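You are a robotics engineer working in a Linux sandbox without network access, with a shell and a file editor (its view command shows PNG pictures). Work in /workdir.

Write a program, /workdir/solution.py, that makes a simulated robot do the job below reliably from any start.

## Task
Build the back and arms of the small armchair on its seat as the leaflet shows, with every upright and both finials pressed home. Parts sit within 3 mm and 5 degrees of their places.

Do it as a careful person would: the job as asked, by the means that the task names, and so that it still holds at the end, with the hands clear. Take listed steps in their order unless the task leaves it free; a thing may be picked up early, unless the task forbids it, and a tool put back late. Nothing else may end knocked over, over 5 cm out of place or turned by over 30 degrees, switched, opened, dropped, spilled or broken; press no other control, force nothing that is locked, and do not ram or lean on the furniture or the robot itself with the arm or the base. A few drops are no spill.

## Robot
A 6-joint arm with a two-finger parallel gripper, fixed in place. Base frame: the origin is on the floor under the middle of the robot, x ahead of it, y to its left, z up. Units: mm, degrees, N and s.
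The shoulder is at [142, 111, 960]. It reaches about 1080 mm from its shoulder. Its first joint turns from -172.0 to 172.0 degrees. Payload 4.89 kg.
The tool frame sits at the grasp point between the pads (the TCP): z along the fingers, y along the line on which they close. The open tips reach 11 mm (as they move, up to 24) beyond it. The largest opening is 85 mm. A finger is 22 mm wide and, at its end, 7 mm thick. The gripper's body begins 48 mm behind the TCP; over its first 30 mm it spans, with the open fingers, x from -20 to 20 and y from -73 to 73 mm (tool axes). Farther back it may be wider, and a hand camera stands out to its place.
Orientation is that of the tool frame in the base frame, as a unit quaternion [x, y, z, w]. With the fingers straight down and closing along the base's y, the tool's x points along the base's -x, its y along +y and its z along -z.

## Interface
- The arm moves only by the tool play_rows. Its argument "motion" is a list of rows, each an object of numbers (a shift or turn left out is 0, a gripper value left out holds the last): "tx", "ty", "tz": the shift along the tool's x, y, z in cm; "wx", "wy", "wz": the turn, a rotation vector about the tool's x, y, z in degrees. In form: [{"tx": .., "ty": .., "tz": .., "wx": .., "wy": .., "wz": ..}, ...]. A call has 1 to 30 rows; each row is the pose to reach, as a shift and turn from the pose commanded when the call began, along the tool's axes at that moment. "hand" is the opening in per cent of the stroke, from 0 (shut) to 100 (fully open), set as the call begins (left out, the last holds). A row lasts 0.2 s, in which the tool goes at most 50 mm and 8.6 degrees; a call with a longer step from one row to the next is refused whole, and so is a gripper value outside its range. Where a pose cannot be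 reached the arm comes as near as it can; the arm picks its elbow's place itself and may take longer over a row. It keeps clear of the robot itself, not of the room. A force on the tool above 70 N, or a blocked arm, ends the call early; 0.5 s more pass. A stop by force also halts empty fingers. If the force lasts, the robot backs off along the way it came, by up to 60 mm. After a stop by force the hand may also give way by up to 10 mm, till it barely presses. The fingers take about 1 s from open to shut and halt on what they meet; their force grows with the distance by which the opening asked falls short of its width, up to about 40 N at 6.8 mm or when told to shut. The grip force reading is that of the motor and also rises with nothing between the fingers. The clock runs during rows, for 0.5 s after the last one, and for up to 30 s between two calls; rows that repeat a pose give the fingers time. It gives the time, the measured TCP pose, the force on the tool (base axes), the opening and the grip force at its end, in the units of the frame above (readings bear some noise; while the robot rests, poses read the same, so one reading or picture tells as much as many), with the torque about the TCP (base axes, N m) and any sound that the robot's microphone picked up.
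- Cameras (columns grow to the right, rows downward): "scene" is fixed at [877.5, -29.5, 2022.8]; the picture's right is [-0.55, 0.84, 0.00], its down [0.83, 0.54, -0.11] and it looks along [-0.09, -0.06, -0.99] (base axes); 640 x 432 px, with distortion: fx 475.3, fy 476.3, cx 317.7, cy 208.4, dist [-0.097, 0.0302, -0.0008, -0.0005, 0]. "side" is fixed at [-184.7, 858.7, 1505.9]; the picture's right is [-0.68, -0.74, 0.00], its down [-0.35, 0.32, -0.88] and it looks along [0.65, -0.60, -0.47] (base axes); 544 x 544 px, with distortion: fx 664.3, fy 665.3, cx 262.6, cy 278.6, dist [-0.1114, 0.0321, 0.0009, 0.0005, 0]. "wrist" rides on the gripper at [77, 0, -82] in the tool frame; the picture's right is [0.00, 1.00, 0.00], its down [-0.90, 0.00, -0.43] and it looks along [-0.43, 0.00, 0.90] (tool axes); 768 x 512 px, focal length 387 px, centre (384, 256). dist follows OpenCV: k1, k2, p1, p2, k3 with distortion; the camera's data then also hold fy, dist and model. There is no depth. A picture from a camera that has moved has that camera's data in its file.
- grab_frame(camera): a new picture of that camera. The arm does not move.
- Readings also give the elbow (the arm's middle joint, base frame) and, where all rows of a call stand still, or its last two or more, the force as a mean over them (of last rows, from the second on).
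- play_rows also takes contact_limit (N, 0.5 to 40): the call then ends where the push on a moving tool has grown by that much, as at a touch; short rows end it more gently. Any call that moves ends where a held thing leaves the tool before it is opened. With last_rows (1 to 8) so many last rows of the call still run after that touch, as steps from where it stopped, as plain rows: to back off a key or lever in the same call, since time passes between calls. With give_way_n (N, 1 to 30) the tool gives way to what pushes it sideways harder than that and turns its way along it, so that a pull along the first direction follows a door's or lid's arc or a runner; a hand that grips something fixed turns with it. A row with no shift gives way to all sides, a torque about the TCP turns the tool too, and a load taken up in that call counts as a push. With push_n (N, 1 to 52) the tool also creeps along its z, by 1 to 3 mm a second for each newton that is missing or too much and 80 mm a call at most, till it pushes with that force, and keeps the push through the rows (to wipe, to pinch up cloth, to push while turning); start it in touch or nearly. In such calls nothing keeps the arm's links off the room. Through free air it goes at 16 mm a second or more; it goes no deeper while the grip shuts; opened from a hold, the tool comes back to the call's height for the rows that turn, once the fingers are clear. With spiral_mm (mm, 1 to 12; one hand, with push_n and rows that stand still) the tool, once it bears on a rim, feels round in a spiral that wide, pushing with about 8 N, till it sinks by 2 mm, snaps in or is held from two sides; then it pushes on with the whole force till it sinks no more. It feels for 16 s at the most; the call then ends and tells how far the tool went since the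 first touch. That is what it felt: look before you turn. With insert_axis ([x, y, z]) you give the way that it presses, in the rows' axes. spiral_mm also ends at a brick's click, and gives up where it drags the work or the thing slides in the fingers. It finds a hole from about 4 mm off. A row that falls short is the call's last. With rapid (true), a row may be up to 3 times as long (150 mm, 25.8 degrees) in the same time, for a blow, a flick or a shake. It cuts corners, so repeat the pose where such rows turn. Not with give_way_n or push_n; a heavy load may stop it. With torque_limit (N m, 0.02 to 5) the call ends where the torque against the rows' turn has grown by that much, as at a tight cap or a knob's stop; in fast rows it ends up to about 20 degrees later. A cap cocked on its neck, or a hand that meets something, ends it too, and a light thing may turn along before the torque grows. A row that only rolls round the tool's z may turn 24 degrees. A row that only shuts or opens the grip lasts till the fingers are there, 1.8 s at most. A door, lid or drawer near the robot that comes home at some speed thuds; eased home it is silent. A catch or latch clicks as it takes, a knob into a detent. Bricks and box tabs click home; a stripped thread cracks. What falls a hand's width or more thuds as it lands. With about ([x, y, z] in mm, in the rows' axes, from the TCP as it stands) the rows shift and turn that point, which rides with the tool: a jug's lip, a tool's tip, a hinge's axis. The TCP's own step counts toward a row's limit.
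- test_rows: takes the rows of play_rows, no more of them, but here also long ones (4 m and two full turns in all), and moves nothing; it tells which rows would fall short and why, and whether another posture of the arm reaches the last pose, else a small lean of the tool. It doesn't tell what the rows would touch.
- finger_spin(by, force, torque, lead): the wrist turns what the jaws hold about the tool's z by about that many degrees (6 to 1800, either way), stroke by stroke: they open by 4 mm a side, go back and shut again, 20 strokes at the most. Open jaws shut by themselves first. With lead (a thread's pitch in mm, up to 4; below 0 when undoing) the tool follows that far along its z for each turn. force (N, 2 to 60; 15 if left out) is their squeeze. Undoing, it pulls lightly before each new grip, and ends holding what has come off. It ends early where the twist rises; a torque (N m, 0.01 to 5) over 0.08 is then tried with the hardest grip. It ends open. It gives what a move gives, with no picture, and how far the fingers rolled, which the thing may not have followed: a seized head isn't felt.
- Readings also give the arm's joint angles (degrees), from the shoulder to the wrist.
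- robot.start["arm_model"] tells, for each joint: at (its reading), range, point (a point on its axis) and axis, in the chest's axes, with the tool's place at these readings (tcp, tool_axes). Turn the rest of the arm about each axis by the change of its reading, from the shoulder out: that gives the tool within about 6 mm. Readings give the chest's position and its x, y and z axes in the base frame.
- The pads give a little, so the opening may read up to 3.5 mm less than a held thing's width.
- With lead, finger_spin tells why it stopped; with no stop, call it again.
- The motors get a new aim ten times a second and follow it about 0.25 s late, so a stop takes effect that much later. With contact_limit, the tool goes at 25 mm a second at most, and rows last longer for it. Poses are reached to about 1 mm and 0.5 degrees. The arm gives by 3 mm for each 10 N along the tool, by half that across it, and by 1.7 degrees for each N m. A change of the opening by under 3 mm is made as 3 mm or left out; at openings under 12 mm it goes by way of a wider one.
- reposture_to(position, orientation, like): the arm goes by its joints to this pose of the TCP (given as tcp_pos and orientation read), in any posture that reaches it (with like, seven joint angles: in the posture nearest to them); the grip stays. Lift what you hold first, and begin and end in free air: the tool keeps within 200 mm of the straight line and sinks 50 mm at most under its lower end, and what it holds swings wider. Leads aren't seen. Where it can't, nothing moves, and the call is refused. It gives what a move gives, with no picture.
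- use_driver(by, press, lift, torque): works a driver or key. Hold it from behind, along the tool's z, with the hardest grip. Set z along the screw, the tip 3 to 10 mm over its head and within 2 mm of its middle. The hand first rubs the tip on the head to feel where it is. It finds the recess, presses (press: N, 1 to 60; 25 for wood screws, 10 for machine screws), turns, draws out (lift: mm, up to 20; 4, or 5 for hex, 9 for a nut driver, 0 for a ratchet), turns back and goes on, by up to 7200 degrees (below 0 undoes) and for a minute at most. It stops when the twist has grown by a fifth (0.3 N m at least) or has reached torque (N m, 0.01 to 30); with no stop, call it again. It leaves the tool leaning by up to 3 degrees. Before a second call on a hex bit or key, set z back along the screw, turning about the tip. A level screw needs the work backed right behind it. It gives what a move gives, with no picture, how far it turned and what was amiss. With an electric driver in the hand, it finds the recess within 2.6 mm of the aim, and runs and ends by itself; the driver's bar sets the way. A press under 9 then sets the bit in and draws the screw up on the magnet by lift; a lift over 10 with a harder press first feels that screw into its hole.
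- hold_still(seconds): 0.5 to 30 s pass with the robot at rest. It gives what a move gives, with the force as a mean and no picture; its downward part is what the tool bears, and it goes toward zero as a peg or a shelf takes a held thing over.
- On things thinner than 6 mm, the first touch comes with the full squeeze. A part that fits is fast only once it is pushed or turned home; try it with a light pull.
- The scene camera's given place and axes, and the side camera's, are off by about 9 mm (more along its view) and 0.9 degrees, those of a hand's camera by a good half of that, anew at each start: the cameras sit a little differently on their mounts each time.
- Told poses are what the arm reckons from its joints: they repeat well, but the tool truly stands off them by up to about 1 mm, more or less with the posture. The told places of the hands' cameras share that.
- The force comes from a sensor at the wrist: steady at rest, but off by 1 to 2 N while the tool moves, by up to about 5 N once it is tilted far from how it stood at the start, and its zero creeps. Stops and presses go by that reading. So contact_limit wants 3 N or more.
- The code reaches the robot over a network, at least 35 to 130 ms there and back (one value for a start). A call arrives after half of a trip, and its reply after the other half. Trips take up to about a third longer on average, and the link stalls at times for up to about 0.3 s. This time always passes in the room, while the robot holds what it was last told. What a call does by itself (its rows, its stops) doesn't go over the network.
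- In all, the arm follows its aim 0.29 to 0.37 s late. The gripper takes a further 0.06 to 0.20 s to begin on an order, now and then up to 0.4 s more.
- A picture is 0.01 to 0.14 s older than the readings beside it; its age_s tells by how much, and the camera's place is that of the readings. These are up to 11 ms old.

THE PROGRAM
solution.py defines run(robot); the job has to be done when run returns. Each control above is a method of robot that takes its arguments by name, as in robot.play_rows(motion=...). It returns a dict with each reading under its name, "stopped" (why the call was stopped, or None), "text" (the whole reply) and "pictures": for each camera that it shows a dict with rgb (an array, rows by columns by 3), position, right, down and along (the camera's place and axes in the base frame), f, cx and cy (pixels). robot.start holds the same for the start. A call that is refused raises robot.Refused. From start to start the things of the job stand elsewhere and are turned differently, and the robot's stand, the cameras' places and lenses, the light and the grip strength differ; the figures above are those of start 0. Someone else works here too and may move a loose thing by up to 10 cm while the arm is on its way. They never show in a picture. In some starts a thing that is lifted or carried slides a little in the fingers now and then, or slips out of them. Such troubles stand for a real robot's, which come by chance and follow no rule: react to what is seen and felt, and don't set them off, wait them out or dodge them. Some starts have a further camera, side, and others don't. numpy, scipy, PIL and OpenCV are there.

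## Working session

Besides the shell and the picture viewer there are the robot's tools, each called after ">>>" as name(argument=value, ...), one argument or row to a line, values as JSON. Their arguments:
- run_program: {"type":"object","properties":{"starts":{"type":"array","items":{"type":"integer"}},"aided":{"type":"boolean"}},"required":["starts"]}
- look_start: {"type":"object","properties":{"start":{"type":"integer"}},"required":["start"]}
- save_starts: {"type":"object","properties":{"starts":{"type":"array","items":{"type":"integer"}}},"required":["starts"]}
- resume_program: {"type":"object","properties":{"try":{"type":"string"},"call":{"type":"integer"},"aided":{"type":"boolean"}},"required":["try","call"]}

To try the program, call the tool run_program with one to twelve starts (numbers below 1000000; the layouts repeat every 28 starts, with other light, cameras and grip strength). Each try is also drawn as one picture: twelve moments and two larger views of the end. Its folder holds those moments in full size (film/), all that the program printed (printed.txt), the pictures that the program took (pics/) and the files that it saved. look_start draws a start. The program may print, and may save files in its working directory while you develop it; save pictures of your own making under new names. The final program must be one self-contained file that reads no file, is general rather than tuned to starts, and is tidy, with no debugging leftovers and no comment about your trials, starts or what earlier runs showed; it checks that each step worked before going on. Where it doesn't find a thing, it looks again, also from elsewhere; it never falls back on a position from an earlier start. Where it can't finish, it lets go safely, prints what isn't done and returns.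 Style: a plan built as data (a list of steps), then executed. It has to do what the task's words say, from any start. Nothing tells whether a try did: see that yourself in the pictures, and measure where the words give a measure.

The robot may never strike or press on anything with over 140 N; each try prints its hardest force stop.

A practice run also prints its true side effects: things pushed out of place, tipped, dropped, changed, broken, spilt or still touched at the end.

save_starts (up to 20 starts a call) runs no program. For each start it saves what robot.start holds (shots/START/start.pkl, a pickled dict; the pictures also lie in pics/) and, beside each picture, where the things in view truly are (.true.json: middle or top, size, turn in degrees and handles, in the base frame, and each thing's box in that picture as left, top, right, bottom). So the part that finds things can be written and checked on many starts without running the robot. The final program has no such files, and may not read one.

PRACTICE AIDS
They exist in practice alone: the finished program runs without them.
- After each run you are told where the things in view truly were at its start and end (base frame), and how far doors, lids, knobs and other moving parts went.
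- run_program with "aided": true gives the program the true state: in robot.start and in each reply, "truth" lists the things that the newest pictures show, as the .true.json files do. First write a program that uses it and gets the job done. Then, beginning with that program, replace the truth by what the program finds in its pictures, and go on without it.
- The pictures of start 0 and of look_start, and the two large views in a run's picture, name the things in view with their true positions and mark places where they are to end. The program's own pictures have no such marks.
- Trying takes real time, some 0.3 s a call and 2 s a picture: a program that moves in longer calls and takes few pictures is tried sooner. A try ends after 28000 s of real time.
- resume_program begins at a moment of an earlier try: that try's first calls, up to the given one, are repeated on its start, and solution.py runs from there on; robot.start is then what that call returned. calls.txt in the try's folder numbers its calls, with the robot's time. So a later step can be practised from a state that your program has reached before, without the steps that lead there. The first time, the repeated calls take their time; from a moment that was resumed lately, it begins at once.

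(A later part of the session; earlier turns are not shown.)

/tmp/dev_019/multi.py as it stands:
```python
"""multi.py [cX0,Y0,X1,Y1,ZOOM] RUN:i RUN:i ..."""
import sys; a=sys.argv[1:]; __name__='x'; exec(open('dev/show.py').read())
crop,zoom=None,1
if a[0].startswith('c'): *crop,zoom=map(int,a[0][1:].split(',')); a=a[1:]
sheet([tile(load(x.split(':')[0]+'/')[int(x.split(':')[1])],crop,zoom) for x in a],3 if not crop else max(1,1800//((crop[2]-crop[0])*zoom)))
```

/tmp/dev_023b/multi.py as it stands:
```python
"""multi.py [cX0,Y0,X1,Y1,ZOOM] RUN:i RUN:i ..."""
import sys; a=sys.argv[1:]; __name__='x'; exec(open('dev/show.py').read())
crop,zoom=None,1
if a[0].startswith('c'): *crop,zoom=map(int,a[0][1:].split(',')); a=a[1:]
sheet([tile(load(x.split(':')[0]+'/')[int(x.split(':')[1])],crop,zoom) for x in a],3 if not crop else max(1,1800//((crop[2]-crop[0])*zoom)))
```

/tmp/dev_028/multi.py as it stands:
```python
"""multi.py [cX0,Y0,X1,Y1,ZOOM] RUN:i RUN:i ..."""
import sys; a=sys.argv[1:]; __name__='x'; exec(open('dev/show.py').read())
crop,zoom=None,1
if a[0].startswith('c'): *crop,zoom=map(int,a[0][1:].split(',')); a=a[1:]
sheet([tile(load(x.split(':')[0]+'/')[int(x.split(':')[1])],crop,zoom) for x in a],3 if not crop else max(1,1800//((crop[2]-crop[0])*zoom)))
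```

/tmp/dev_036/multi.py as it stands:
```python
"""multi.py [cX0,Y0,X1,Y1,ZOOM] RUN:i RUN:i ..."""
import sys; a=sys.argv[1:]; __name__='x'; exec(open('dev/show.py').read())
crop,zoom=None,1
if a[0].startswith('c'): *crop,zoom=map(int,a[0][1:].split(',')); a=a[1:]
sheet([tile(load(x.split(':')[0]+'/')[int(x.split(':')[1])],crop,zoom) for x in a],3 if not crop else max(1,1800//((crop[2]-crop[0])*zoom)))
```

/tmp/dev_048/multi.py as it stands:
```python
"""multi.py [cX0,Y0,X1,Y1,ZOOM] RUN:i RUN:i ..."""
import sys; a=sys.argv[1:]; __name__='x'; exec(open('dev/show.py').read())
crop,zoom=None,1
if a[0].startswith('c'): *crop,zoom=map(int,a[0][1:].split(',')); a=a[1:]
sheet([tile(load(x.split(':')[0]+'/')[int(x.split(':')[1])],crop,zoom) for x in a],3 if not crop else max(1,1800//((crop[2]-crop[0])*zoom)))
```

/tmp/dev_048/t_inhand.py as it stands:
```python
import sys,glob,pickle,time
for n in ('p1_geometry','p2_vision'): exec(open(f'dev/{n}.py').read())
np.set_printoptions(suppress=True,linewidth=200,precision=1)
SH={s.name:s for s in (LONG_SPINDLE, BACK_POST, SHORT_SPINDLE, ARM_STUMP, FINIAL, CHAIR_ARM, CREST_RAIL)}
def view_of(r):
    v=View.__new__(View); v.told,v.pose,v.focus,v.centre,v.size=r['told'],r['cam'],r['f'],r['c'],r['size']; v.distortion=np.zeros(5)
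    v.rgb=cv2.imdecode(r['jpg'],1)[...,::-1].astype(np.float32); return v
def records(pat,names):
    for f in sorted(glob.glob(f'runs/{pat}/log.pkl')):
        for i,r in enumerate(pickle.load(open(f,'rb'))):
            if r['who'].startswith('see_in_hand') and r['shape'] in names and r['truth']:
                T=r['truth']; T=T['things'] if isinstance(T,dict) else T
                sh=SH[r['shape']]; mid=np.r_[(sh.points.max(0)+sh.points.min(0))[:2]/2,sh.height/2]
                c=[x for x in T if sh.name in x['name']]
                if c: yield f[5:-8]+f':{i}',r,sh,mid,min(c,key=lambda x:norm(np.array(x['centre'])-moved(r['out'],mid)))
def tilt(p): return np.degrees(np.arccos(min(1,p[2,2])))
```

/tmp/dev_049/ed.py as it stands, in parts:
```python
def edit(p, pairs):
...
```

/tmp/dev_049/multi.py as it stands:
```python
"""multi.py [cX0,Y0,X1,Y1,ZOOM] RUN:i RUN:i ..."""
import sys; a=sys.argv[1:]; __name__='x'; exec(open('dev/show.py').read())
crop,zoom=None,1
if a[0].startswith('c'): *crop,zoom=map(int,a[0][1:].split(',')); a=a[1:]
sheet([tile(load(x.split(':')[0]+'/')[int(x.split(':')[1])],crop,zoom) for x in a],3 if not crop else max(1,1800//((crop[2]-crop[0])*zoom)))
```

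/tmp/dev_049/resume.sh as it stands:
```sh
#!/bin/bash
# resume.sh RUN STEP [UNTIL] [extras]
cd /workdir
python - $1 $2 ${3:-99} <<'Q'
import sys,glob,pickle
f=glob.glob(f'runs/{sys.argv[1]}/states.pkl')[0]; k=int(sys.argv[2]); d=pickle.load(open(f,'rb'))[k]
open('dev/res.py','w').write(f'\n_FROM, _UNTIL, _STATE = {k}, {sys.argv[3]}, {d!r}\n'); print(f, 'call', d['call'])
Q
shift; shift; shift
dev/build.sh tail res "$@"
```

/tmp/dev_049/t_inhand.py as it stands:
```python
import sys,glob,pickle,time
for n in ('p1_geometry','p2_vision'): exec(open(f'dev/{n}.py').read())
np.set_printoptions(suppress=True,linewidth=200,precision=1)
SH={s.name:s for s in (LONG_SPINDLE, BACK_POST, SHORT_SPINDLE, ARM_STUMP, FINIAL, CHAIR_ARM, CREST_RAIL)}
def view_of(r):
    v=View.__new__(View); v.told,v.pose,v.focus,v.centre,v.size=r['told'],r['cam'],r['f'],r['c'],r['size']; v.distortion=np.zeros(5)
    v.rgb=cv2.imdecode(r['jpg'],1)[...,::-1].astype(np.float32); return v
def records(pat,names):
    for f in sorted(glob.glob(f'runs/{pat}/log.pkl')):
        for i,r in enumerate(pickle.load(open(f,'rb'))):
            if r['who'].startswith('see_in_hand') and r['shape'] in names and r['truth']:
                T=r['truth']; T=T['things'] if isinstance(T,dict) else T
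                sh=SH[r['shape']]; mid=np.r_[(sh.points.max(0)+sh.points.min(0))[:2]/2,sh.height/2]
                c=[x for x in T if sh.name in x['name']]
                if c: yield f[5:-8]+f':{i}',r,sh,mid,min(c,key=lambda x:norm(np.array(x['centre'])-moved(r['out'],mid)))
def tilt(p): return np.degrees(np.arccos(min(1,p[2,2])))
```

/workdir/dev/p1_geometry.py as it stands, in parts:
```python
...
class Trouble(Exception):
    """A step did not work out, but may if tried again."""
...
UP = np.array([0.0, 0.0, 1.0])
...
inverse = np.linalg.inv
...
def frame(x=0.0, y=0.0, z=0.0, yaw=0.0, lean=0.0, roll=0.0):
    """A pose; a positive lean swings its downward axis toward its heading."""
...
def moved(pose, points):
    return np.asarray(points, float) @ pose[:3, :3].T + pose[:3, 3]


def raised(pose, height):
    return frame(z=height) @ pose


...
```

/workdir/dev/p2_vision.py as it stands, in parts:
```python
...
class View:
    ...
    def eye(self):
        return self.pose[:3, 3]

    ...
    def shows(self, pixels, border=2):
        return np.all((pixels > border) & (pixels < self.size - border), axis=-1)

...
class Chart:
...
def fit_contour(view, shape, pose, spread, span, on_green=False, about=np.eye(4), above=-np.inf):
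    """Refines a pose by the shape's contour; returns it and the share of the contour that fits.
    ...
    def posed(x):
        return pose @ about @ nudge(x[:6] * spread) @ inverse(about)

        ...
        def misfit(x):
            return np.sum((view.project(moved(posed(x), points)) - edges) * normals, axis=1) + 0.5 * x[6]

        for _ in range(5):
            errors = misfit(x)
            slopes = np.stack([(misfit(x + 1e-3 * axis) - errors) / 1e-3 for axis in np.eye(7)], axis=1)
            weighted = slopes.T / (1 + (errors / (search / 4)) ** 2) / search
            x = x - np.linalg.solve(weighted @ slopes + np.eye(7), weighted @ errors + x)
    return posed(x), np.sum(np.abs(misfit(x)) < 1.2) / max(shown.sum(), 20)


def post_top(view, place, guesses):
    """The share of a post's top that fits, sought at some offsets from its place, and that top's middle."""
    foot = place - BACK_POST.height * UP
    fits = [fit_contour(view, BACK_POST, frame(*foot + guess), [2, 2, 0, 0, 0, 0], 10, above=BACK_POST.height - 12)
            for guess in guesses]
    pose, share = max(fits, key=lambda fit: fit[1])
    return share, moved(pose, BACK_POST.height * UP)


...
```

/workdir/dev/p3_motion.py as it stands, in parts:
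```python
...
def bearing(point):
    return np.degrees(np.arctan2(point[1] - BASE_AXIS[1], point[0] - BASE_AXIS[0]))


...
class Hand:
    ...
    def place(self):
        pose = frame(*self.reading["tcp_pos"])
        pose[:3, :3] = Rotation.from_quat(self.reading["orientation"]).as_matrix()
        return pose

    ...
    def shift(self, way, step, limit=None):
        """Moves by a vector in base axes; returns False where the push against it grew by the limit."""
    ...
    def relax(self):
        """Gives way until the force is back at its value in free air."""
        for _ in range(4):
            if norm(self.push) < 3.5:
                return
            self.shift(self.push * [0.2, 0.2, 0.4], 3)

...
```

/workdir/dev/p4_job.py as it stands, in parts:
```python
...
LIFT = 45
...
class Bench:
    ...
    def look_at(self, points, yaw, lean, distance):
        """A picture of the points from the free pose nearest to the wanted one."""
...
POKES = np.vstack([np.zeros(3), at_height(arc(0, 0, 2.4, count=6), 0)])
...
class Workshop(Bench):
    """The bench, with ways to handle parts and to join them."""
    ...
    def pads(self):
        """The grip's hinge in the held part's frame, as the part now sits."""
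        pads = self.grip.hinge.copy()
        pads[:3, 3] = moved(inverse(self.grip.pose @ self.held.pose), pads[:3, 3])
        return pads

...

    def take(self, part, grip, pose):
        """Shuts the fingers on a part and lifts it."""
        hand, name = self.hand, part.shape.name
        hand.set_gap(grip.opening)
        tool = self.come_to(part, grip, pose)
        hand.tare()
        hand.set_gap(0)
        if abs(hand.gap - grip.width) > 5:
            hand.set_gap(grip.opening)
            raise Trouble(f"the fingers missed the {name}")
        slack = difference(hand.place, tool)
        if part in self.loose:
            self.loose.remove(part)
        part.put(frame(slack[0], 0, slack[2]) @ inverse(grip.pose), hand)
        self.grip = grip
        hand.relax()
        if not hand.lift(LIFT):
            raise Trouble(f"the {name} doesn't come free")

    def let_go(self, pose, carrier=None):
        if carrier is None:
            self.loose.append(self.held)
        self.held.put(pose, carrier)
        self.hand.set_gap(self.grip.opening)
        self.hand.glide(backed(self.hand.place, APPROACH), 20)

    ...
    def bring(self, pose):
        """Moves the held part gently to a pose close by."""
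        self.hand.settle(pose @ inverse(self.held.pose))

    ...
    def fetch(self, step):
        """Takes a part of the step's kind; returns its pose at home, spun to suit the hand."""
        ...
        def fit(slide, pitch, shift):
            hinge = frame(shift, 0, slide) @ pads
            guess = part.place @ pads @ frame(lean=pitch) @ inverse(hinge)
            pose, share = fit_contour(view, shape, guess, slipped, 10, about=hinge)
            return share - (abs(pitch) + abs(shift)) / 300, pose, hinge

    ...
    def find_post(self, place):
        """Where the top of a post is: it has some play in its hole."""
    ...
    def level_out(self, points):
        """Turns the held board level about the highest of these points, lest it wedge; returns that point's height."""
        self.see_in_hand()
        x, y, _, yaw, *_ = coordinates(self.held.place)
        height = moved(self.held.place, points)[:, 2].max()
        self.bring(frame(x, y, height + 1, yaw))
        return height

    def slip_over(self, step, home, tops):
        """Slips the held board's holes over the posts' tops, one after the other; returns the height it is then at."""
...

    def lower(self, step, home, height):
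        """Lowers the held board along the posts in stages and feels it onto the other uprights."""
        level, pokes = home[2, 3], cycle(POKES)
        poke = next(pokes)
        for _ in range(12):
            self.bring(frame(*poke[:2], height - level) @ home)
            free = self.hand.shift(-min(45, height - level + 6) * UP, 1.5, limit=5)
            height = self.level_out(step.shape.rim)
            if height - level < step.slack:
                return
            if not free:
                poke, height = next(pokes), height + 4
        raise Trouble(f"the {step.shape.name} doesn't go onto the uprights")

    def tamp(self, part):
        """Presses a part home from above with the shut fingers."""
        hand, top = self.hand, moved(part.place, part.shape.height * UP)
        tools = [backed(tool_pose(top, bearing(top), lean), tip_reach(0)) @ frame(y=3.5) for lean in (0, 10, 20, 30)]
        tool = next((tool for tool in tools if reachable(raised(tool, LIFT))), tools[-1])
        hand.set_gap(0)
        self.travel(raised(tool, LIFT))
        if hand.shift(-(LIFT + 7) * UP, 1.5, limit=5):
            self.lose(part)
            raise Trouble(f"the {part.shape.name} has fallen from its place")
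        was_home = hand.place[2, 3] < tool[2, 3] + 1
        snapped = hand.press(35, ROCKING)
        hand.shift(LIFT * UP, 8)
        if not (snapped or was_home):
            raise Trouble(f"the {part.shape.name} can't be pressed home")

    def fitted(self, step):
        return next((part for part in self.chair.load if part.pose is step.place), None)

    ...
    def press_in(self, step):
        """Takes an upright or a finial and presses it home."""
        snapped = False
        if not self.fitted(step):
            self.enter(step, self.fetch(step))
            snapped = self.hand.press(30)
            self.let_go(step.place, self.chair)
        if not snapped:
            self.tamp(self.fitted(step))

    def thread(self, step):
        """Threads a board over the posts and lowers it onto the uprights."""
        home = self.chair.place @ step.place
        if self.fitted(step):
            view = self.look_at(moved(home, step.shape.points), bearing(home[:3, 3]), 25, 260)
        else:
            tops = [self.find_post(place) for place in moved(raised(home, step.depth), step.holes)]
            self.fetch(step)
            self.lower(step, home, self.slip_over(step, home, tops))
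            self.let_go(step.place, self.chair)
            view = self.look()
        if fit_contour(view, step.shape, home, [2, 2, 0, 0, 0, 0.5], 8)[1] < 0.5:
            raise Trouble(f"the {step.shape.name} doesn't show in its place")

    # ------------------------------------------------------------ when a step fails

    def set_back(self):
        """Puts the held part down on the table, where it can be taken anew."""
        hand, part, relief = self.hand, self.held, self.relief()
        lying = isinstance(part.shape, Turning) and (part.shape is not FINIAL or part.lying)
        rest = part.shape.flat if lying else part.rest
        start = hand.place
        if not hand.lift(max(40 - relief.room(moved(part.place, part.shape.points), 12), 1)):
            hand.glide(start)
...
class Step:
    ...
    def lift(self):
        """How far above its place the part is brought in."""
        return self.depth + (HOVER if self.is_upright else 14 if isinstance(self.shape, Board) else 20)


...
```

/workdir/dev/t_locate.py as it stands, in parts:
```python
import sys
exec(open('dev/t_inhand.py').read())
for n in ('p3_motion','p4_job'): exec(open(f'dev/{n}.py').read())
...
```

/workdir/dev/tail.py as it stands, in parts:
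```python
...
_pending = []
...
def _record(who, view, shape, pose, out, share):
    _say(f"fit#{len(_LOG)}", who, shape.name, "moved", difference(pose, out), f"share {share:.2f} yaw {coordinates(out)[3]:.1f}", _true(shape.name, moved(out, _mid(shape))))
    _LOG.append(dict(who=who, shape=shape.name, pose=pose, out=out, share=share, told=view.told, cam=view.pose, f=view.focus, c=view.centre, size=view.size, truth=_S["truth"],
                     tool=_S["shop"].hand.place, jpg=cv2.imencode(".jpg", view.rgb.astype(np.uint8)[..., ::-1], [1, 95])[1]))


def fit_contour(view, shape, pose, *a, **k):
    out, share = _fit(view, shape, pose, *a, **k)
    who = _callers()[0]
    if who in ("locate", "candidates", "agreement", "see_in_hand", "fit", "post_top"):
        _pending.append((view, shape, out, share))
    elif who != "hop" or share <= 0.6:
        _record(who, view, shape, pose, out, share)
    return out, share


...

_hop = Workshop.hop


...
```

View /workdir/pics/show.png

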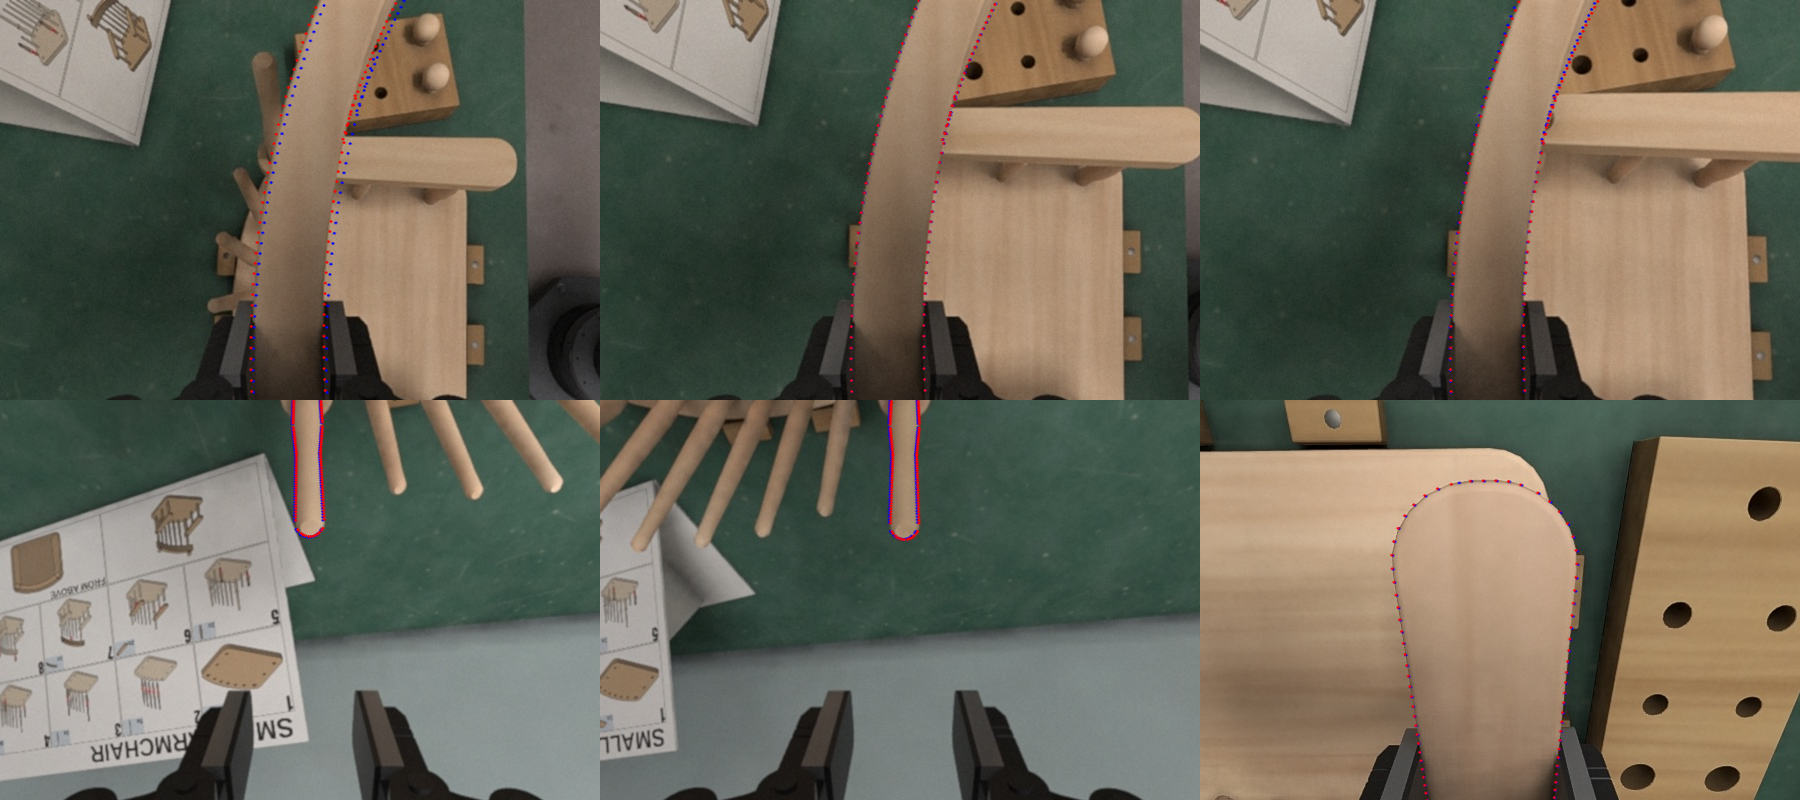

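```bash
cd /workdir; sed -n '/^class Board/,/^CREST_RAIL/p' dev/p1_geometry.py; sed -n '/^CREST_RAIL/,/^[A-Z]*_RACK/p' dev/p1_geometry.py | head -30; sed -n '/^def find_edges/,/^def fit_contour/p' dev/p2_vision.py; sed -n '/^class View/,/^class Chart/p' dev/p2_vision.py
```

```text
class Board:
    """A flat part: an anticlockwise outline, raised from z = 0 to its height.

    Here and for a turning, `rests` are its poses on a level plane, with its middle over the origin: the first is
    upright, and `flat` is the one that it is likely to fall into.
    """

    def __init__(self, name, outline, height, bevel=0.0, convex_pieces=None, falls=()):
        self.name, self.height, self.bevel = name, height, bevel
        self.pieces = [self.solid(piece, height) for piece in convex_pieces or [outline]]
        sides = np.roll(outline, -1, axis=0) - outline
        lengths = norm(sides, axis=1)
        marks = np.arange(1.0, lengths.sum(), 3.0)
        index = np.searchsorted(np.cumsum(lengths), marks)
        back = (np.cumsum(lengths)[index] - marks)[:, None]
        self.along = at_height(unit(sides[index]), 0)
        self.rim = at_height(outline[index] + sides[index], 0) - back * self.along
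        self.points = self.solid(self.rim[:, :2], height)
        self.centre = self.balance = self.points.mean(axis=0)
        self.rests = [grounded(turn @ frame(*-self.centre), self.points) for turn in (frame(), *falls)]
        self.flat = self.rests[0]

    @staticmethod
    def solid(outline, height):
        return np.vstack([at_height(outline, 0), at_height(outline, height)])

    def silhouette(self, eye):
        """Points on the contour as seen from the eye, and their outward directions."""
        outward = np.cross(self.along, UP)
        side_shows = np.sum((eye - self.rim) * outward, axis=1) > 0
        points, normals = [], []
        for z, sign in ((self.bevel, -1), (self.height - self.bevel, 1)):
            on_contour = side_shows != (sign * (eye[2] - z) > 0)
            points.append(self.rim[on_contour] + z * UP)
            across = unit(np.cross(self.along[on_contour], points[-1] - eye))
            normals.append(across * np.sign(np.sum(across * (outward[on_contour] + sign * UP), axis=1))[:, None])
        return np.vstack(points), np.vstack(normals)


class Turning:
    """A turned part: (height, radius) pairs from its foot up, and the height it is held at."""

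    def __init__(self, name, profile, held_at=60):
        self.name, self.held_at = name, held_at
        self.profile = np.array(profile, float)
        self.height = self.profile[-1, 0]
        rings = [at_height(arc(0, 0, radius), z) for z, radius in profile]
        self.pieces = [np.vstack(pair) for pair in zip(rings, rings[1:])]
        self.points = np.vstack(rings + [at_height(arc(0, 0, self.radius(z)), z) for z in range(8, int(self.height), 8)])
        self.centre = self.height / 2 * UP
        heights = np.arange(self.height)
        self.balance = np.average(heights, weights=self.radius(heights) ** 2) * UP
        sides = [frame(lean=lean) @ frame(*-self.centre) for lean in np.arange(-96, -70, 0.25)]
        self.flat = min((grounded(side, self.points) for side in sides), key=lambda side: moved(side, self.balance)[2])
        self.rests = [frame(), self.flat]
        marks = np.arange(3, self.height - 3, min(2.0, self.height / 30))
        self.marks = marks[(np.abs(self.radius(marks + 6) - self.radius(marks - 2)) < 1.6) | (self.height < 50)]
        shoulders = [z for (below, inner), (z, outer) in zip(profile, profile[1:]) if z - below < 1 and outer > inner]
        self.ends = [(z, sign, np.vstack([at_height(arc(0, 0, self.radius(z - sign * step), count=72), z - sign * step)
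                                          for step in (0, 0.8, 1.7, 3, 5, 8, 12)]))
                     for z, sign in [(0, -1), (self.height, 1)] + [(z, -1) for z in shoulders]]

    def radius(self, z):
        return np.interp(z, *self.profile.T)

    def silhouette(self, eye):
        """Points on the contour as seen from the eye, and their outward directions."""
        toward = unit(eye * [1, 1, 0])
        side = np.cross(UP, toward)
        radii, slopes = self.radius(self.marks), self.radius(self.marks + 0.5) - self.radius(self.marks - 0.5)
        cosines = (radii + slopes * (eye[2] - self.marks)) / norm(eye[:2])
        marks, radii, slopes, cosines = (a[np.abs(cosines) < 0.8, None] for a in (self.marks, radii, slopes, cosines))
        spokes = [cosines * toward + sign * np.sqrt(1 - cosines ** 2) * side for sign in (-1, 1)]
        points = [radii * spoke + marks * UP for spoke in spokes]
        outward = [spoke - slopes * UP for spoke in spokes]
        for z, sign, skin in self.ends:
            sight = unit(z * UP - eye)
            fan = arc(0, 0, 1, -60, 60, 15) @ [sign * unit(UP - sight * sight[2]), side]
            seen = (skin - eye) / ((skin - eye) @ sight)[:, None]
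            points.append(skin[np.argmax(seen @ fan.T, axis=0)])
            outward.append(fan)
        return np.vstack(points), np.vstack(outward)


def bow(y):
    """How far the chair's back curves out behind the line of its posts."""
    return 26 * (1 - (y / 120) ** 2)


def bowed(y, offset):
    return np.c_[bow(y) + offset, y]


def rail_outline(y):
    return np.vstack([bowed(y, 10.3), bowed(y, -10.3)[::-1]])


def tenon(radius, shoulder):
    return [(0, radius - 1.7), (1.7, radius), (HOLE_DEPTH, radius), (HOLE_DEPTH + 0.1, shoulder)]


HOLE_DEPTH, CHAMFER = 16, 1.1
LONG_SPINDLE = Turning("long spindle", tenon(4.95, 6.6) + [(33, 6.6), (75, 7.5), (205, 4), (228, 4), (230, 2.5)])
BACK_POST = Turning("back post", tenon(6.95, 10.4) + [
    (23, 10.4), (28, 9.2), (48, 12), (63, 12.8), (106, 8.9), (113, 12.1), (121, 12.1),
    (121.1, 8), (182, 8), (212, 6), (269, 6), (271, 5)])
SHORT_SPINDLE = Turning("short spindle", tenon(4.95, 6.6) + [
    (29, 6.6), (58, 7.5), (121, 6), (121.1, 4), (130, 4), (132, 2.5)])
ARM_STUMP = Turning("arm stump", tenon(5.95, 9) + [
    (23, 9), (27, 8), (46, 10.6), (60, 11.1), (103, 8), (115, 9), (121, 9), (121.1, 5), (130, 5), (132, 3.5)])
FINIAL = Turning("ball finial", [(0, 9.5), (6, 10.5), (6.5, 9.2), (11, 12), (17.6, 13.4), (24.8, 12.3), (30, 7.5)], 17)
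ARM_OUTLINE = mirrored(np.vstack([arc(1.6, 1.9, 14.5, 0, 89), arc(-176.8, 3, 17.5, 89, 180)]))
CHAIR_ARM = Board("chair arm", ARM_OUTLINE, 18, 1.5)
RAIL_STATIONS = np.linspace(-141.5, 141.5, 25)
CREST_RAIL = Board("crest rail", rail_outline(RAIL_STATIONS), 42, 1,
CREST_RAIL = Board("crest rail", rail_outline(RAIL_STATIONS), 42, 1,
                   [rail_outline(RAIL_STATIONS[i:i + 3]) for i in range(0, 24, 2)],
                   [frame(lean=-90), frame(lean=-90) @ frame(yaw=180), frame(lean=180)])
TALL_RACK = Board("tall rack", rectangle(0, 0, 220, 110), 36)
def find_edges(view, pixels, normals, span, on_green):
    """How far along each normal the clearest edge lies, and whether there is one."""
    steps = np.arange(-span - 2, span + 2.01, 0.25)
    lines = pixels[:, None] + normals[:, None] * steps[:, None]
    colours = np.stack([view.sample(view.rgb[..., c], lines) for c in range(3)], axis=-1)
    slopes = 4 * gaussian_filter1d(colours, 3, axis=1, order=1)
    strength = slopes[..., 1] - slopes[..., 0] if on_green else norm(slopes, axis=-1) / 2
    peaks = (strength >= np.roll(strength, 1, axis=1)) & (strength > np.roll(strength, -1, axis=1))
    peaks &= np.abs(steps) <= span
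    best = np.argmax(peaks * np.sqrt(np.maximum(strength, 0)) * np.exp(-0.5 * (steps / span) ** 2), axis=1)
    rows = np.arange(len(best))
    before, peak, after = (strength[rows, np.clip(best + k, 0, len(steps) - 1)] for k in (-1, 0, 1))
    offsets = steps[best] + 0.125 * (after - before) / np.maximum(2 * peak - before - after, 1e-6)
    return offsets, peaks[rows, best] & (peak > 1.5)


def fit_contour(view, shape, pose, spread, span, on_green=False, about=np.eye(4), above=-np.inf):
class View:
    """A picture with its camera; rows from `last_row` on are hidden by the fingers."""

    def __init__(self, picture, last_row=None):
        self.told = np.eye(4)
        axes = np.array([picture["right"], picture["down"], picture["along"]], float).T
        self.told[:3, :3] = Rotation.from_matrix(axes).as_matrix()
        self.told[:3, 3] = picture["position"]
        self.pose = self.told
        self.focus = np.array([picture["f"], picture.get("fy", picture["f"])])
        self.centre = np.array([picture["cx"], picture["cy"]])
        self.distortion = picture.get("dist", np.zeros(5))
        self.rgb = np.asarray(picture["rgb"], np.float32)
        self.size = np.array([self.rgb.shape[1], last_row or self.rgb.shape[0]])

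    @property
    def eye(self):
        return self.pose[:3, 3]

    def project(self, points):
        local = (np.asarray(points) - self.eye) @ self.pose[:3, :3]
        x, y = np.moveaxis(local[..., :2] / np.maximum(local[..., 2:], 1), -1, 0)
        k1, k2, p1, p2, k3 = self.distortion
        r2 = np.minimum(x * x + y * y, 2)
        gain = 1 + r2 * (k1 + r2 * (k2 + r2 * k3))
        bent = np.stack([x * gain + 2 * p1 * x * y + p2 * (r2 + 2 * x * x),
                         y * gain + 2 * p2 * x * y + p1 * (r2 + 2 * y * y)], axis=-1)
        return bent * self.focus + self.centre

    def on_level(self, pixel, z):
        sight = self.pose[:3, :3] @ np.r_[(pixel - self.centre) / self.focus, 1]
        return self.eye + sight * (z - self.eye[2]) / sight[2]

    def shows(self, pixels, border=2):
        return np.all((pixels > border) & (pixels < self.size - border), axis=-1)

    @staticmethod
    def sample(image, pixels):
        return map_coordinates(image, [pixels[..., 1], pixels[..., 0]], order=1, mode="nearest")

    def tints(self):
        """Red over green and red over blue, counted from the table's own colour."""
        red, green, blue = np.moveaxis(cv2.GaussianBlur(self.rgb, (0, 0), 0.6) + 6, -1, 0)
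        red = np.where(red > 250, np.maximum(red, 0.96 * green ** 2 / blue), red)  # as it was before glare cut it off
        tints = np.stack([(red - green) / (red + green), (red - blue) / (red + blue)], axis=-1)
        table = tints[green ** 2 > 1.35 * red * blue]
        return np.moveaxis(tints - (np.median(table, axis=0) if len(table) > 5000 else TABLE_TINT), -1, 0)

    def woodness(self):
        """1 on wood, -1 on anything else."""
        over_green, over_blue = self.tints()
        return np.clip(np.minimum((over_green - 0.14) / 0.04, (over_blue - 0.15) / 0.05), -1, 1)

    def greenness(self):
        """1 on the bare table, 0 on anything else."""
        over_green, over_blue = self.tints()
        return 1.0 * ((over_green < 0.055) & (np.abs(over_blue) < 0.1))

    def brightness(self):
        return cv2.GaussianBlur(self.rgb[..., 1:].mean(axis=2), (0, 0), 0.5)


class Chart:
```

```bash
cd /workdir; cat > dev/t_railz.py <<'E'
exec(open('dev/t_inhand.py').read())
src=open('dev/p2_vision.py').read()
a=src.index('def fit_contour'); b=src.index('def post_top')
exec(src[a:b].replace('def fit_contour(','def fit2(blur, ').replace('0.5 * x[6]','blur * x[6]').replace('return posed(x), np.sum','return posed(x), blur*x[6], np.sum'))
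name=sys.argv[2] if len(sys.argv)>2 else 'crest rail'
rows=[]
for tag,r,sh,mid,t in records(sys.argv[1],[name]):
    v=view_of(r); out=r['out']; 
    e0=np.array(t['centre'])-moved(out,mid)
    if t.get('tilt',0)>8 or abs(e0[2])>12 or r['share']<0.5: continue
    tool=r['tool']; pads=np.eye(4); pads[:3,3]=moved(inverse(out),moved(tool,[0,0,8]))
    if name=='crest rail': pads=pads@frame(yaw=90)
    good=raised(out,e0[2])
    line=[e0[2]]
    for blur,spread in ((0.5,(0.5,0.5,3,0.3,1.5,0.7)),(0.02,(0.5,0.5,3,0.3,1.5,0.7))):
        for s in (0,6):
            p,bl,share=fit2(blur,v,sh,raised(good,s),np.array(spread),10,about=pads)
            line+= [t['centre'][2]-moved(p,mid)[2]]
        line+=[bl,share]
    p,bl,share=fit2(0.5,v,sh,good,np.array((0.5,0.5,0,0.3,1.5,0.7)),10,about=pads); line+=[bl,share]
    rows.append(line)
    print(tag.ljust(18),' '.join(f'{x:6.2f}' for x in line), f'z {moved(out,mid)[2]:.0f}')
R=np.array(rows); print('mean',R.mean(0).round(2).tolist()); print('std',R.std(0).round(2).tolist())
E
python dev/t_railz.py '058_*' | cut -c1-140
```

```text
058_start104:80     -0.95  -0.72  -2.65  -0.07   0.82  -0.76  -2.57  -0.00   0.75   0.13   0.96 z 1063
058_start104:81      0.01   0.01  -1.33  -0.11   1.00   0.00  -1.25  -0.00   0.96   0.01   0.89 z 1023
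058_start104:82     -0.41  -0.33  -1.45  -0.12   0.96  -0.34  -1.40  -0.00   0.96   0.07   0.93 z 985
058_start106:89      0.20  -1.42  -3.60  -0.17   0.82  -1.03  -2.97  -0.00   0.81   0.24   0.93 z 1062
058_start106:90     -1.44  -1.55  -3.64  -0.19   0.89  -2.05  -3.02  -0.00   0.87   0.27   0.90 z 1024
058_start106:91     -5.10  -1.27  -3.68  -0.27   0.84  -1.55  -2.82  -0.00   0.85   0.27   0.93 z 988
058_start106:92     -1.76  -0.34  -2.91  -0.30   0.86  -0.28  -2.00  -0.00   0.84   0.01   0.91 z 986
058_start110:84      2.00   1.37  -0.16  -0.25   0.86   1.44   0.31  -0.00   0.95  -0.23   0.89 z 1057
058_start110:85      1.73   0.98  -1.56  -0.15   0.81   0.99  -1.33  -0.00   0.81  -0.17   0.81 z 1022
058_start110:86      2.32   1.46  -0.07  -0.23   0.89   1.50   0.35  -0.00   0.89  -0.22   0.89 z 983
058_start117:79     -1.05  -1.08  -2.26  -0.16   1.00  -1.16  -2.06  -0.00   1.00   0.27   1.00 z 1063
058_start117:80     -0.34  -0.88  -2.14  -0.14   0.95  -0.99  -1.96  -0.00   0.97   0.24   1.00 z 1023
058_start117:81     -0.66  -0.98  -2.15  -0.17   1.00  -1.05  -1.91  -0.00   1.00   0.23   0.97 z 984
058_start118:79     -0.83  -1.11  -2.43  -0.10   0.86  -1.20  -2.31  -0.00   0.86   0.17   0.89 z 1063
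058_start118:80     -1.06  -0.73  -2.17  -0.15   0.81  -0.78  -1.99  -0.00   0.78   0.12   0.92 z 1024
058_start118:81     -1.36  -0.11  -2.09  -0.16   0.89  -0.14  -1.92  -0.00   0.89   0.02   0.81 z 984
058_start119:80     -0.63  -0.05  -2.19  -0.35   0.85   0.02  -1.02  -0.00   0.91  -0.04   0.91 z 1063
058_start119:81     -1.12  -1.69  -3.30  -0.19   0.93  -2.07  -2.75  -0.00   0.93   0.45   0.90 z 1024
058_start119:82     -0.46  -1.14  -2.70  -0.23   0.87  -1.38  -1.90  -0.00   0.88   0.31   0.85 z 984
058_start120:80      0.63   0.29  -1.22  -0.15   0.88   0.28  -1.04  -0.00   0.88  -0.03   0.91 z 1062
058_start120:81      0.15   0.28  -1.45  -0.16   0.88   0.29  -1.27  -0.00   0.88  -0.05   0.91 z 1023
058_start120:82     -0.18  -0.33  -1.59  -0.17   0.91  -0.35  -1.45  -0.00   0.82   0.07   0.89 z 983
058_start121:76      0.28   0.32  -2.07  -0.14   0.76   0.33  -1.76  -0.00   0.76  -0.04   0.88 z 1062
058_start121:77     -0.10   0.19  -0.98  -0.20   0.94   0.21  -0.75  -0.00   0.91  -0.04   0.94 z 1023
058_start121:78      0.18   0.37  -1.46  -0.16   0.79   0.40  -0.99  -0.00   0.79  -0.07   0.77 z 985
058_start122:77     -0.86  -1.31  -2.63  -0.16   0.95  -1.49  -2.43  -0.00   0.95   0.28   0.95 z 1063
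058_start122:78     -0.55  -0.91  -2.53  -0.13   1.00  -1.00  -2.21  -0.00   1.00   0.22   0.95 z 1024
058_start122:79     -1.14  -1.28  -2.64  -0.18   0.95  -1.39  -2.43  -0.00   0.95   0.28   1.00 z 984
058_start123:82     -6.05  -0.45  -3.85  -0.27   0.75  -0.47  -2.83  -0.00   0.76  -0.00   0.75 z 1063
058_start123:83     -6.47  -2.58  -4.63  -0.17   0.86  -3.30  -4.13  -0.00   0.89   0.63   0.89 z 1024
058_start123:84     -6.77  -2.23  -4.36  -0.23   0.86  -2.82  -3.57  -0.00   0.85   0.51   0.86 z 990
058_start123:85     -5.92  -2.00  -4.02  -0.26   0.91  -2.47  -3.41  -0.00   0.91   0.41   0.91 z 990
058_start123:86     -6.28  -2.16  -4.44  -0.21   0.88  -2.66  -3.65  -0.00   0.85   0.50   0.89 z 990
058_start123:87     -6.37  -2.09  -4.37  -0.23   0.89  -2.72  -3.72  -0.00   0.91   0.44   0.99 z 992
058_start123:88     -6.46  -2.01  -4.16  -0.25   0.89  -2.48  -3.22  -0.00   0.92   0.45   0.95 z 995
058_start123:89     -6.14  -1.86  -3.94  -0.28   0.88  -2.23  -2.94  -0.00   0.90   0.40   0.95 z 999
058_start123:90     -6.23  -1.80  -4.01  -0.23   0.87  -2.31  -3.10  -0.00   0.86   0.43   0.90 z 990
058_start123:91     -6.10  -1.86  -4.06  -0.25   0.87  -2.22  -3.06  -0.00   0.91   0.41   0.89 z 990
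058_start123:92     -6.15  -2.01  -4.08  -0.22   0.91  -2.55  -3.18  -0.00   0.89   0.45   0.90 z 995
058_start123:93     -6.65  -2.55  -4.61  -0.19   0.86  -3.20  -3.97  -0.00   0.87   0.53   0.88 z 992
058_start123:94     -6.12  -2.26  -4.52  -0.19   0.85  -2.95  -3.81  -0.00   0.85   0.53   0.86 z 995
058_start123:95     -7.34  -2.38  -4.51  -0.24   0.86  -2.88  -3.74  -0.00   0.86   0.51   0.88 z 997
058_start123:96     -6.68  -2.02  -4.13  -0.31   0.90  -2.29  -3.11  -0.00   0.91   0.37   0.93 z 1001
058_start124:74      7.01   4.31   2.74  -0.55   0.89   4.88   3.76  -0.00   0.86  -0.48   0.42 z 1052
058_start124:75      7.11   4.36   2.66  -0.54   0.89   4.94   3.52  -0.00   0.89  -0.47   0.51 z 1052
058_start124:81      0.30   0.49  -1.01  -0.22   0.89   0.53  -0.57  -0.00   0.95  -0.10   0.92 z 1062
058_start124:82      0.11   0.14  -2.18  -0.18   0.81   0.13  -2.20  -0.00   0.79   0.01   0.87 z 1023
058_start124:83     -0.83  -0.46  -2.00  -0.18   0.79  -0.49  -1.69  -0.00   0.79   0.06   0.89 z 991
058_start124:84     -0.63  -0.33  -2.04  -0.18   0.87  -0.34  -1.73  -0.00   0.87   0.05   0.92 z 988
058_start84:90      -0.56  -1.28  -2.64  -0.22   0.94  -1.63  -1.98  -0.00   0.93   0.32   0.90 z 1063
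058_start84:91      -0.76  -1.25  -2.53  -0.21   0.90  -1.59  -2.00  -0.00   0.88   0.40   0.90 z 1024
058_start84:92      -0.72  -1.15  -2.30  -0.23   0.96  -1.44  -1.76  -0.00   0.91   0.35   0.96 z 985
mean [-1.87, -0.72, -2.54, -0.21, 0.88, -0.89, -2.02, -0.0, 0.88, 0.18, 0.89]
std [3.36, 1.42, 1.59, 0.09, 0.06, 1.68, 1.52, 0.0, 0.06, 0.25, 0.1]
```

```bash
cd /workdir; sed -n '/^class Thing/,/^def stocked/p' dev/p1_geometry.py; cat dev/ed.py; cat dev/build.sh; ls dev; python dev/t_railz.py '058_*' 'chair arm' | awk '{print $1,$2}' | tr '\n' ';' | sed 's/058_start//g' | cut -c1-3000
```

```text
class Thing:
    """Something on the table, or propped on other things; its pose is relative to its carrier, if it has one."""
    shape: object
    pose: np.ndarray = field(default_factory=lambda: NOWHERE)
    carrier: object = None
    load: list = field(default_factory=list)
    propped: bool = False

    @property
    def place(self):
        return self.pose if self.carrier is None else self.carrier.place @ self.pose

    @property
    def lying(self):
        return self.place[2, 2] < 0.7

    @property
    def rest(self):
        """The resting pose of its shape that is nearest to its attitude."""
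        return max(self.shape.rests, key=lambda rest: rest[2, :3] @ self.place[2, :3])

    def put(self, pose, carrier=None):
        if self.carrier is not None:
            self.carrier.load.remove(self)
        self.pose, self.carrier, self.propped = pose, carrier, False
        if carrier is not None:
            carrier.load.append(self)

    def pieces(self):
        """Its convex pieces and those of its load, in its own frame."""
        return self.shape.pieces + [moved(part.pose, piece) for part in self.load for piece in part.pieces()]


def stocked_rack(shape):
def edit(p, pairs):
    s=open(p).read()
    for a,b in pairs:
        if isinstance(a,tuple):
            i=s.index(a[0]); j=s.index(a[1],i) if a[1] else len(s); s=s[:i]+b+s[j:]
        else:
            assert s.count(a)==1,(p,a,s.count(a)); s=s.replace(a,b)
    open(p,'w').write(s)
#!/bin/bash
cd /workdir
python - "$@" <<'P'
import sys
parts=[open(f'dev/{n}.py').read().strip('\n') for n in ('p1_geometry','p2_vision','p3_motion','p4_job')]
text='\n\n\n'.join(parts)+'\n'
for extra in sys.argv[1:]:
    text+=open(f'dev/{extra}.py').read()
open('solution.py','w').write(text)
compile(text,'solution.py','exec')
P
again.py
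ba1.py
base.py
build.sh
coarse.py
ed.py
he0.npy
log.sh
mock.py
multi.py
outl.py
p1_geometry.py
p2_vision.py
p3_motion.py
p4_job.py
prof.py
prof2.py
rect.py
res.py
resume.sh
shapefit.py
show.py
st.sh
steps.py
t_all.py
t_col.py
t_draw.py
t_expo.py
t_fin.py
t_holes.py
t_holes2.py
t_inhand.py
t_locate.py
t_loose.py
t_railz.py
t_scene.py
t_seat.py
t_snap.py
t_snap2.py
t_survey.py
t_wood.py
tail.py
x_again.py
x_drag.py
x_drop.py
x_fell.py
x_fin.py
x_lost.py
x_par.py
x_pile.py
x_post.py
x_reach.py
x_slide.py
x_slip.py
x_sp.py
x_stop.py
x_toss.py
104:53 -0.19;104:54 -0.42;104:55 -0.59;104:56 0.01;104:57 -0.55;104:68 -0.69;104:69 -0.22;104:70 -0.23;104:71 -0.43;104:72 -0.80;104:73 -0.36;106:63 -0.09;106:64 -0.35;106:65 0.55;106:66 -0.96;106:67 -1.19;106:68 -0.50;106:74 -1.09;106:75 -0.41;106:76 -0.71;106:77 -0.75;106:78 -0.86;106:79 -0.89;110:62 2.81;110:63 2.92;110:64 3.72;110:65 2.93;110:66 2.88;110:67 2.27;110:73 0.26;110:74 -0.39;110:75 -0.03;110:76 -0.11;110:77 0.52;117:57 -1.23;117:58 -0.89;117:59 -0.48;117:60 -0.91;117:61 -0.32;117:62 -0.32;117:68 -0.28;117:69 -0.40;117:70 -0.61;117:71 -0.16;117:72 -0.14;118:56 -0.35;118:57 -0.77;118:58 -1.21;118:59 -0.89;118:60 -1.36;118:61 -0.20;118:67 -1.10;118:68 -1.05;118:69 -0.65;118:70 -1.20;118:71 -0.76;118:72 -1.20;119:54 -0.56;119:55 -0.75;119:56 -0.99;119:57 -0.83;119:58 -1.34;119:59 -1.18;119:65 -0.95;119:66 -0.76;119:67 -0.16;119:68 -0.52;119:69 -0.97;119:70 -1.21;120:53 -1.93;120:54 -0.93;120:55 -1.49;120:56 -1.25;120:57 -0.86;120:58 -0.75;120:64 -1.43;120:65 -0.95;120:66 -1.08;120:67 -0.80;120:68 -1.04;121:53 -0.39;121:54 -0.15;121:55 -1.17;121:56 -1.17;121:57 -0.98;121:58 -0.15;121:64 -0.69;121:65 -0.59;121:66 -0.62;121:67 -1.00;121:68 -0.39;121:69 -0.55;122:54 -1.03;122:55 -1.04;122:56 -1.47;122:57 -1.55;122:58 -0.75;122:59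 -1.06;122:65 -1.04;122:66 -0.93;122:67 -0.49;122:68 -0.83;122:69 -0.75;122:70 -1.20;123:54 -0.84;123:55 -0.77;123:56 -1.48;123:57 -0.66;123:58 -0.64;123:67 -0.99;123:68 -0.59;123:69 -1.46;123:70 -1.08;123:71 -0.49;123:72 -1.22;124:53 -0.45;124:54 0.06;124:55 -0.95;124:56 -0.24;124:57 -0.12;124:63 0.19;124:64 0.38;124:65 -0.15;124:66 -0.96;124:67 -1.16;84:61 -2.78;84:62 -0.70;84:63 -1.00;84:64 -1.13;84:65 -1.17;84:66 -1.25;84:67 -1.11;84:75 -0.82;84:76 -0.69;84:77 -0.53;84:78 -0.43;84:79 -0.37;84:80 -0.27;mean [-0.57,;std [0.89,;
```

```bash
cd /workdir; cp -r dev /tmp/dev_058; python - <<'E'
import sys; sys.path.insert(0,'dev')
from ed import edit
edit('dev/p4_job.py',[
('''    def take(self, part, grip, pose):
        """Shuts the fingers on a part and lifts it."""
''','''    def grasp(self, part, grip, pose):
        """Shuts the fingers on a part."""
'''),
('''        hand.relax()
        if not hand.lift(LIFT):
            raise Trouble(f"the {name} doesn't come free")
''','''        hand.relax()

    def take(self, part, grip, pose):
        self.grasp(part, grip, pose)
        if not self.hand.lift(LIFT):
            raise Trouble(f"the {part.shape.name} doesn't come free")
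'''),
(('    def lower(self, step, home, height):','    def tamp('),
'''    def lower(self, step, home, height):
        """Lowers the held board along the posts in stages, feels it onto the other uprights and lets it go."""
        level, pokes, stops = home[2, 3], cycle(POKES), 0
        poke = next(pokes)
        for _ in range(12):
            self.bring(frame(*poke[:2], height - level) @ home)
            free = self.hand.shift(-min(45, height - level + 6) * UP, 1.5, limit=5)
            height = self.level_out(step.shape.rim)
            stops += not free
            if height - level < step.slack + 8 * (stops > len(POKES)):
                return self.let_go(step.place, self.chair)
            if not free:
                poke, height = next(pokes), height + 4
        raise Trouble(f"the {step.shape.name} doesn't go onto the uprights")

    def see_threaded(self, step, home):
        """Where a board on the posts is, seen aslant so that its height shows."""
        heading = bearing(home[:3, 3]) + 60 * np.sign(step.place[1, 3])
        view = self.look_at(moved(home, step.shape.points), heading, 40, 260)
        fits = (fit_contour(view, step.shape, raised(home, rise), [1, 1, 2, 0.5, 0.5, 0.3], 6) for rise in (0, 5, 10))
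        pose, share = max(fits, key=lambda fit: fit[1])
        if share < 0.5:
            raise Trouble(f"the {step.shape.name} doesn't show in its place")
        return pose

'''),
(('        if self.fitted(step):\n            view = self.look_at(moved(home, step.shape.points), bearing(home[:3, 3]), 25','\n    # ------------------------------------------------------------ when a step fails'),
'''        if not self.fitted(step):
            tops = [self.find_post(place) for place in moved(raised(home, step.depth), step.holes)]
            self.fetch(step)
            self.lower(step, home, self.slip_over(step, home, tops))
        for _ in range(3):
            pose = self.see_threaded(step, home)
            height = moved(pose, step.shape.rim)[:, 2].max()
            if height - home[2, 3] < 4.5:
                return
            self.grasp(self.fitted(step), self.grip, pose)
            self.lower(step, home, height + 4)
        raise Trouble(f"the {step.shape.name} stays above its place")
'''),
])
edit('dev/tail.py',[('if who in ("locate", "candidates", "agreement", "see_in_hand", "fit", "post_top"):','if who in ("locate", "candidates", "agreement", "see_in_hand", "fit", "post_top", "see_threaded"):'),
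('_hop = Workshop.hop\n','''_thr = Workshop.see_threaded


def _thr2(self, step, home):
    _pending.clear()
    try:
        return _thr(self, step, home)
    finally:
        if _pending:
            view, shape, pose, share = max(_pending, key=lambda p: p[3])
            _record("threaded " + " ".join(f"{p[3]:.2f}@{p[2][2, 3] - home[2, 3]:.1f}" for p in _pending) + f" top {moved(pose, shape.rim)[:, 2].max() - home[2, 3]:.1f}", view, shape, home, pose, share)


Workshop.see_threaded = _thr2
_hop = Workshop.hop
''')])
E
dev/resume.sh 058_start123 13 15
```

```text
runs/058_start123/states.pkl call 731
```

>>> resume_program(
  try="runs/058_start123",
  call=731,
  aided=true,
)

```text
start 123: the program ran to its end; ended at 1810 s after 260 calls; force stops 0; side effects: none; picture: runs/059_start123/film.png
truly, at the start (base frame, mm): chair arm middle [857.0, -545.0, 749.0], turned -91.0 degrees; chair arm middle [875.0, -677.0, 749.0], turned -47.0 degrees; curved crest rail middle [910.0, 290.0, 761.0], turned 175.0 degrees; back post middle [870.0, 149.0, 883.0], turned -89.0 degrees; back post middle [871.0, 93.0, 883.0], turned -89.0 degrees; long spindle middle [814.0, 148.0, 863.0], turned -89.0 degrees; long spindle middle [815.0, 92.0, 863.0], turned -89.0 degrees; long spindle middle [758.0, 146.0, 863.0], turned -89.0 degrees; long spindle middle [759.0, 90.0, 863.0], turned -89.0 degrees; long spindle middle [703.0, 117.0, 863.0], turned -89.0 degrees; arm stump middle [849.0, -372.0, 814.0], turned -79.0 degrees; arm stump middle [859.0, -427.0, 814.0], turned -79.0 degrees; short spindle middle [794.0, -383.0, 814.0], turned -79.0 degrees; short spindle middle [804.0, -438.0, 814.0], turned -79.0 degrees; ball finial middle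 [739.0, -393.0, 791.0], turned -79.0 degrees; ball finial middle [749.0, -448.0, 791.0], turned -79.0 degrees
truly, at the end (base frame, mm): chair arm middle [809.0, -270.0, 876.0], turned -90.0 degrees; chair arm middle [809.0, -30.0, 876.0], turned -90.0 degrees; curved crest rail middle [905.0, -148.0, 983.0], turned -90.0 degrees; back post middle [898.0, -30.0, 882.0], turned -133.0 degrees; back post middle [898.0, -270.0, 882.0], turned -113.0 degrees; long spindle middle [914.0, -74.0, 861.0], turned -147.0 degrees; long spindle middle [914.0, -226.0, 861.0], turned -101.0 degrees; long spindle middle [921.0, -112.0, 861.0], turned -109.0 degrees; long spindle middle [922.0, -188.0, 861.0], turned -39.0 degrees; long spindle middle [924.0, -150.0, 861.0], turned -110.0 degrees; arm stump middle [732.0, -271.0, 812.0], turned -86.0 degrees; arm stump middle [732.0, -30.0, 812.0], turned -108.0 degrees; short spindle middle [815.0, -271.0, 812.0], turned -71.0 degrees; short spindle middle [815.0, -31.0, 812.0], turned -51.0 degrees; ball finial middle [739.0, -393.0, 791.0], turned -79.0 degrees; ball finial middle [749.0, -448.0, 791.0], turned -79.0 degrees
21 gap 21.1 25.1 stopped in row 7: touch  
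[964] fit#38 see_in_hand 0.88 crest rail moved [ 0.2  0.4 -0.1  1.   0.1  0.1] share 0.88 yaw 0.1 true-fit [-0.4  1.1 -5.7] yaw -89.0 tilt 1
[967] level 22.5
[970]    shift<lower<thread {'contact_limit': 5} [ 924.  -137.1 1006.4] F [ 1.4 -0.4  1.9] M0.33 gap 21.1 26.0 stopped in row 16: touch  
[971] fit#39 see_in_hand 0.87 crest rail moved [-0.1  0.1 -0.1  0.3 -0.1  0.1] share 0.87 yaw 0.1 true-fit [-0.6  1.5 -5.8] yaw -89.0 tilt 1
[973] level 7.6
[977]    shift<lower<thread {'contact_limit': 5} [ 923.5 -135.1 1006.1] F [ 1.6 -1.   1.7] M0.32 gap 21.1 25.9 stopped in row 8: touch  
[978] fit#40 see_in_hand 0.90 crest rail moved [-0.   0.3 -0.1  0.7  0.  -0.1] share 0.90 yaw -0.3 true-fit [-0.1  1.4 -6.5] yaw -90.0 tilt 1
[981] level 8.0
[982]    set_gap<let_go<lower {'hand': 37.6} [ 922.7 -133.7 1010.4] F [ 1.2 -0.5  1. ] M0.23 gap 31.6 0.0   
[990] fit#41 threaded 0.91@-0.3 0.92@0.4 0.38@9.5 top 0.7 crest rail moved [-0.6 -0.1  0.4  0.1 -0.4  0.1] share 0.92 yaw -0.0 true-fit [-0.5  2.  -1.8] yaw -90.0 tilt 1
.                                                                                                                                                                                                                                                                                                                                                                                                                                                                                                                                                                                                                                                                                                                            
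.                                                                                                                                                                                                                                                                                                                                                                                                                                                                                                                                                                                                                                                                                                                            
calls 991 real 594 cpu 23
```

```bash
cd /workdir; grep -E "threaded|TROUBLE|level" runs/059_start123/printed.txt | cut -c1-200; python dev/multi.py $(grep threaded runs/059_start123/printed.txt | sed -E 's/.*fit#([0-9]+) .*/059_start123:\1/')
```

```text
[762] level 139.3
[769] level 94.3
[776] level 49.6
[785] level 4.8
[789] fit#9 threaded 0.96@0.5 0.97@1.0 0.34@13.3 top 1.5 chair arm moved [ 0.4  1.3  1.  -0.   0.2  0.1] share 0.97 yaw -0.0 true-fit [-0.4 -1.5 -2.6] yaw -90.0 tilt 0
[845] level 138.8
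[854] level 93.6
[860] level 49.6
[867] level 5.6
[871] fit#22 threaded 0.96@0.3 0.96@1.0 0.60@13.5 top 0.7 chair arm moved [-0.1 -0.7  0.3  0.1  0.1 -0. ] share 0.96 yaw -0.1 true-fit [ 0.8  0.4 -1.8] yaw -90.0 tilt 0
[926] level 44.4
[935] level 7.5
[940] level 8.3
[947] level 8.4
[953] level 11.9
[959] level 17.3
[967] level 22.5
[973] level 7.6
[981] level 8.0
[990] fit#41 threaded 0.91@-0.3 0.92@0.4 0.38@9.5 top 0.7 crest rail moved [-0.6 -0.1  0.4  0.1 -0.4  0.1] share 0.92 yaw -0.0 true-fit [-0.5  2.  -1.8] yaw -90.0 tilt 1
```

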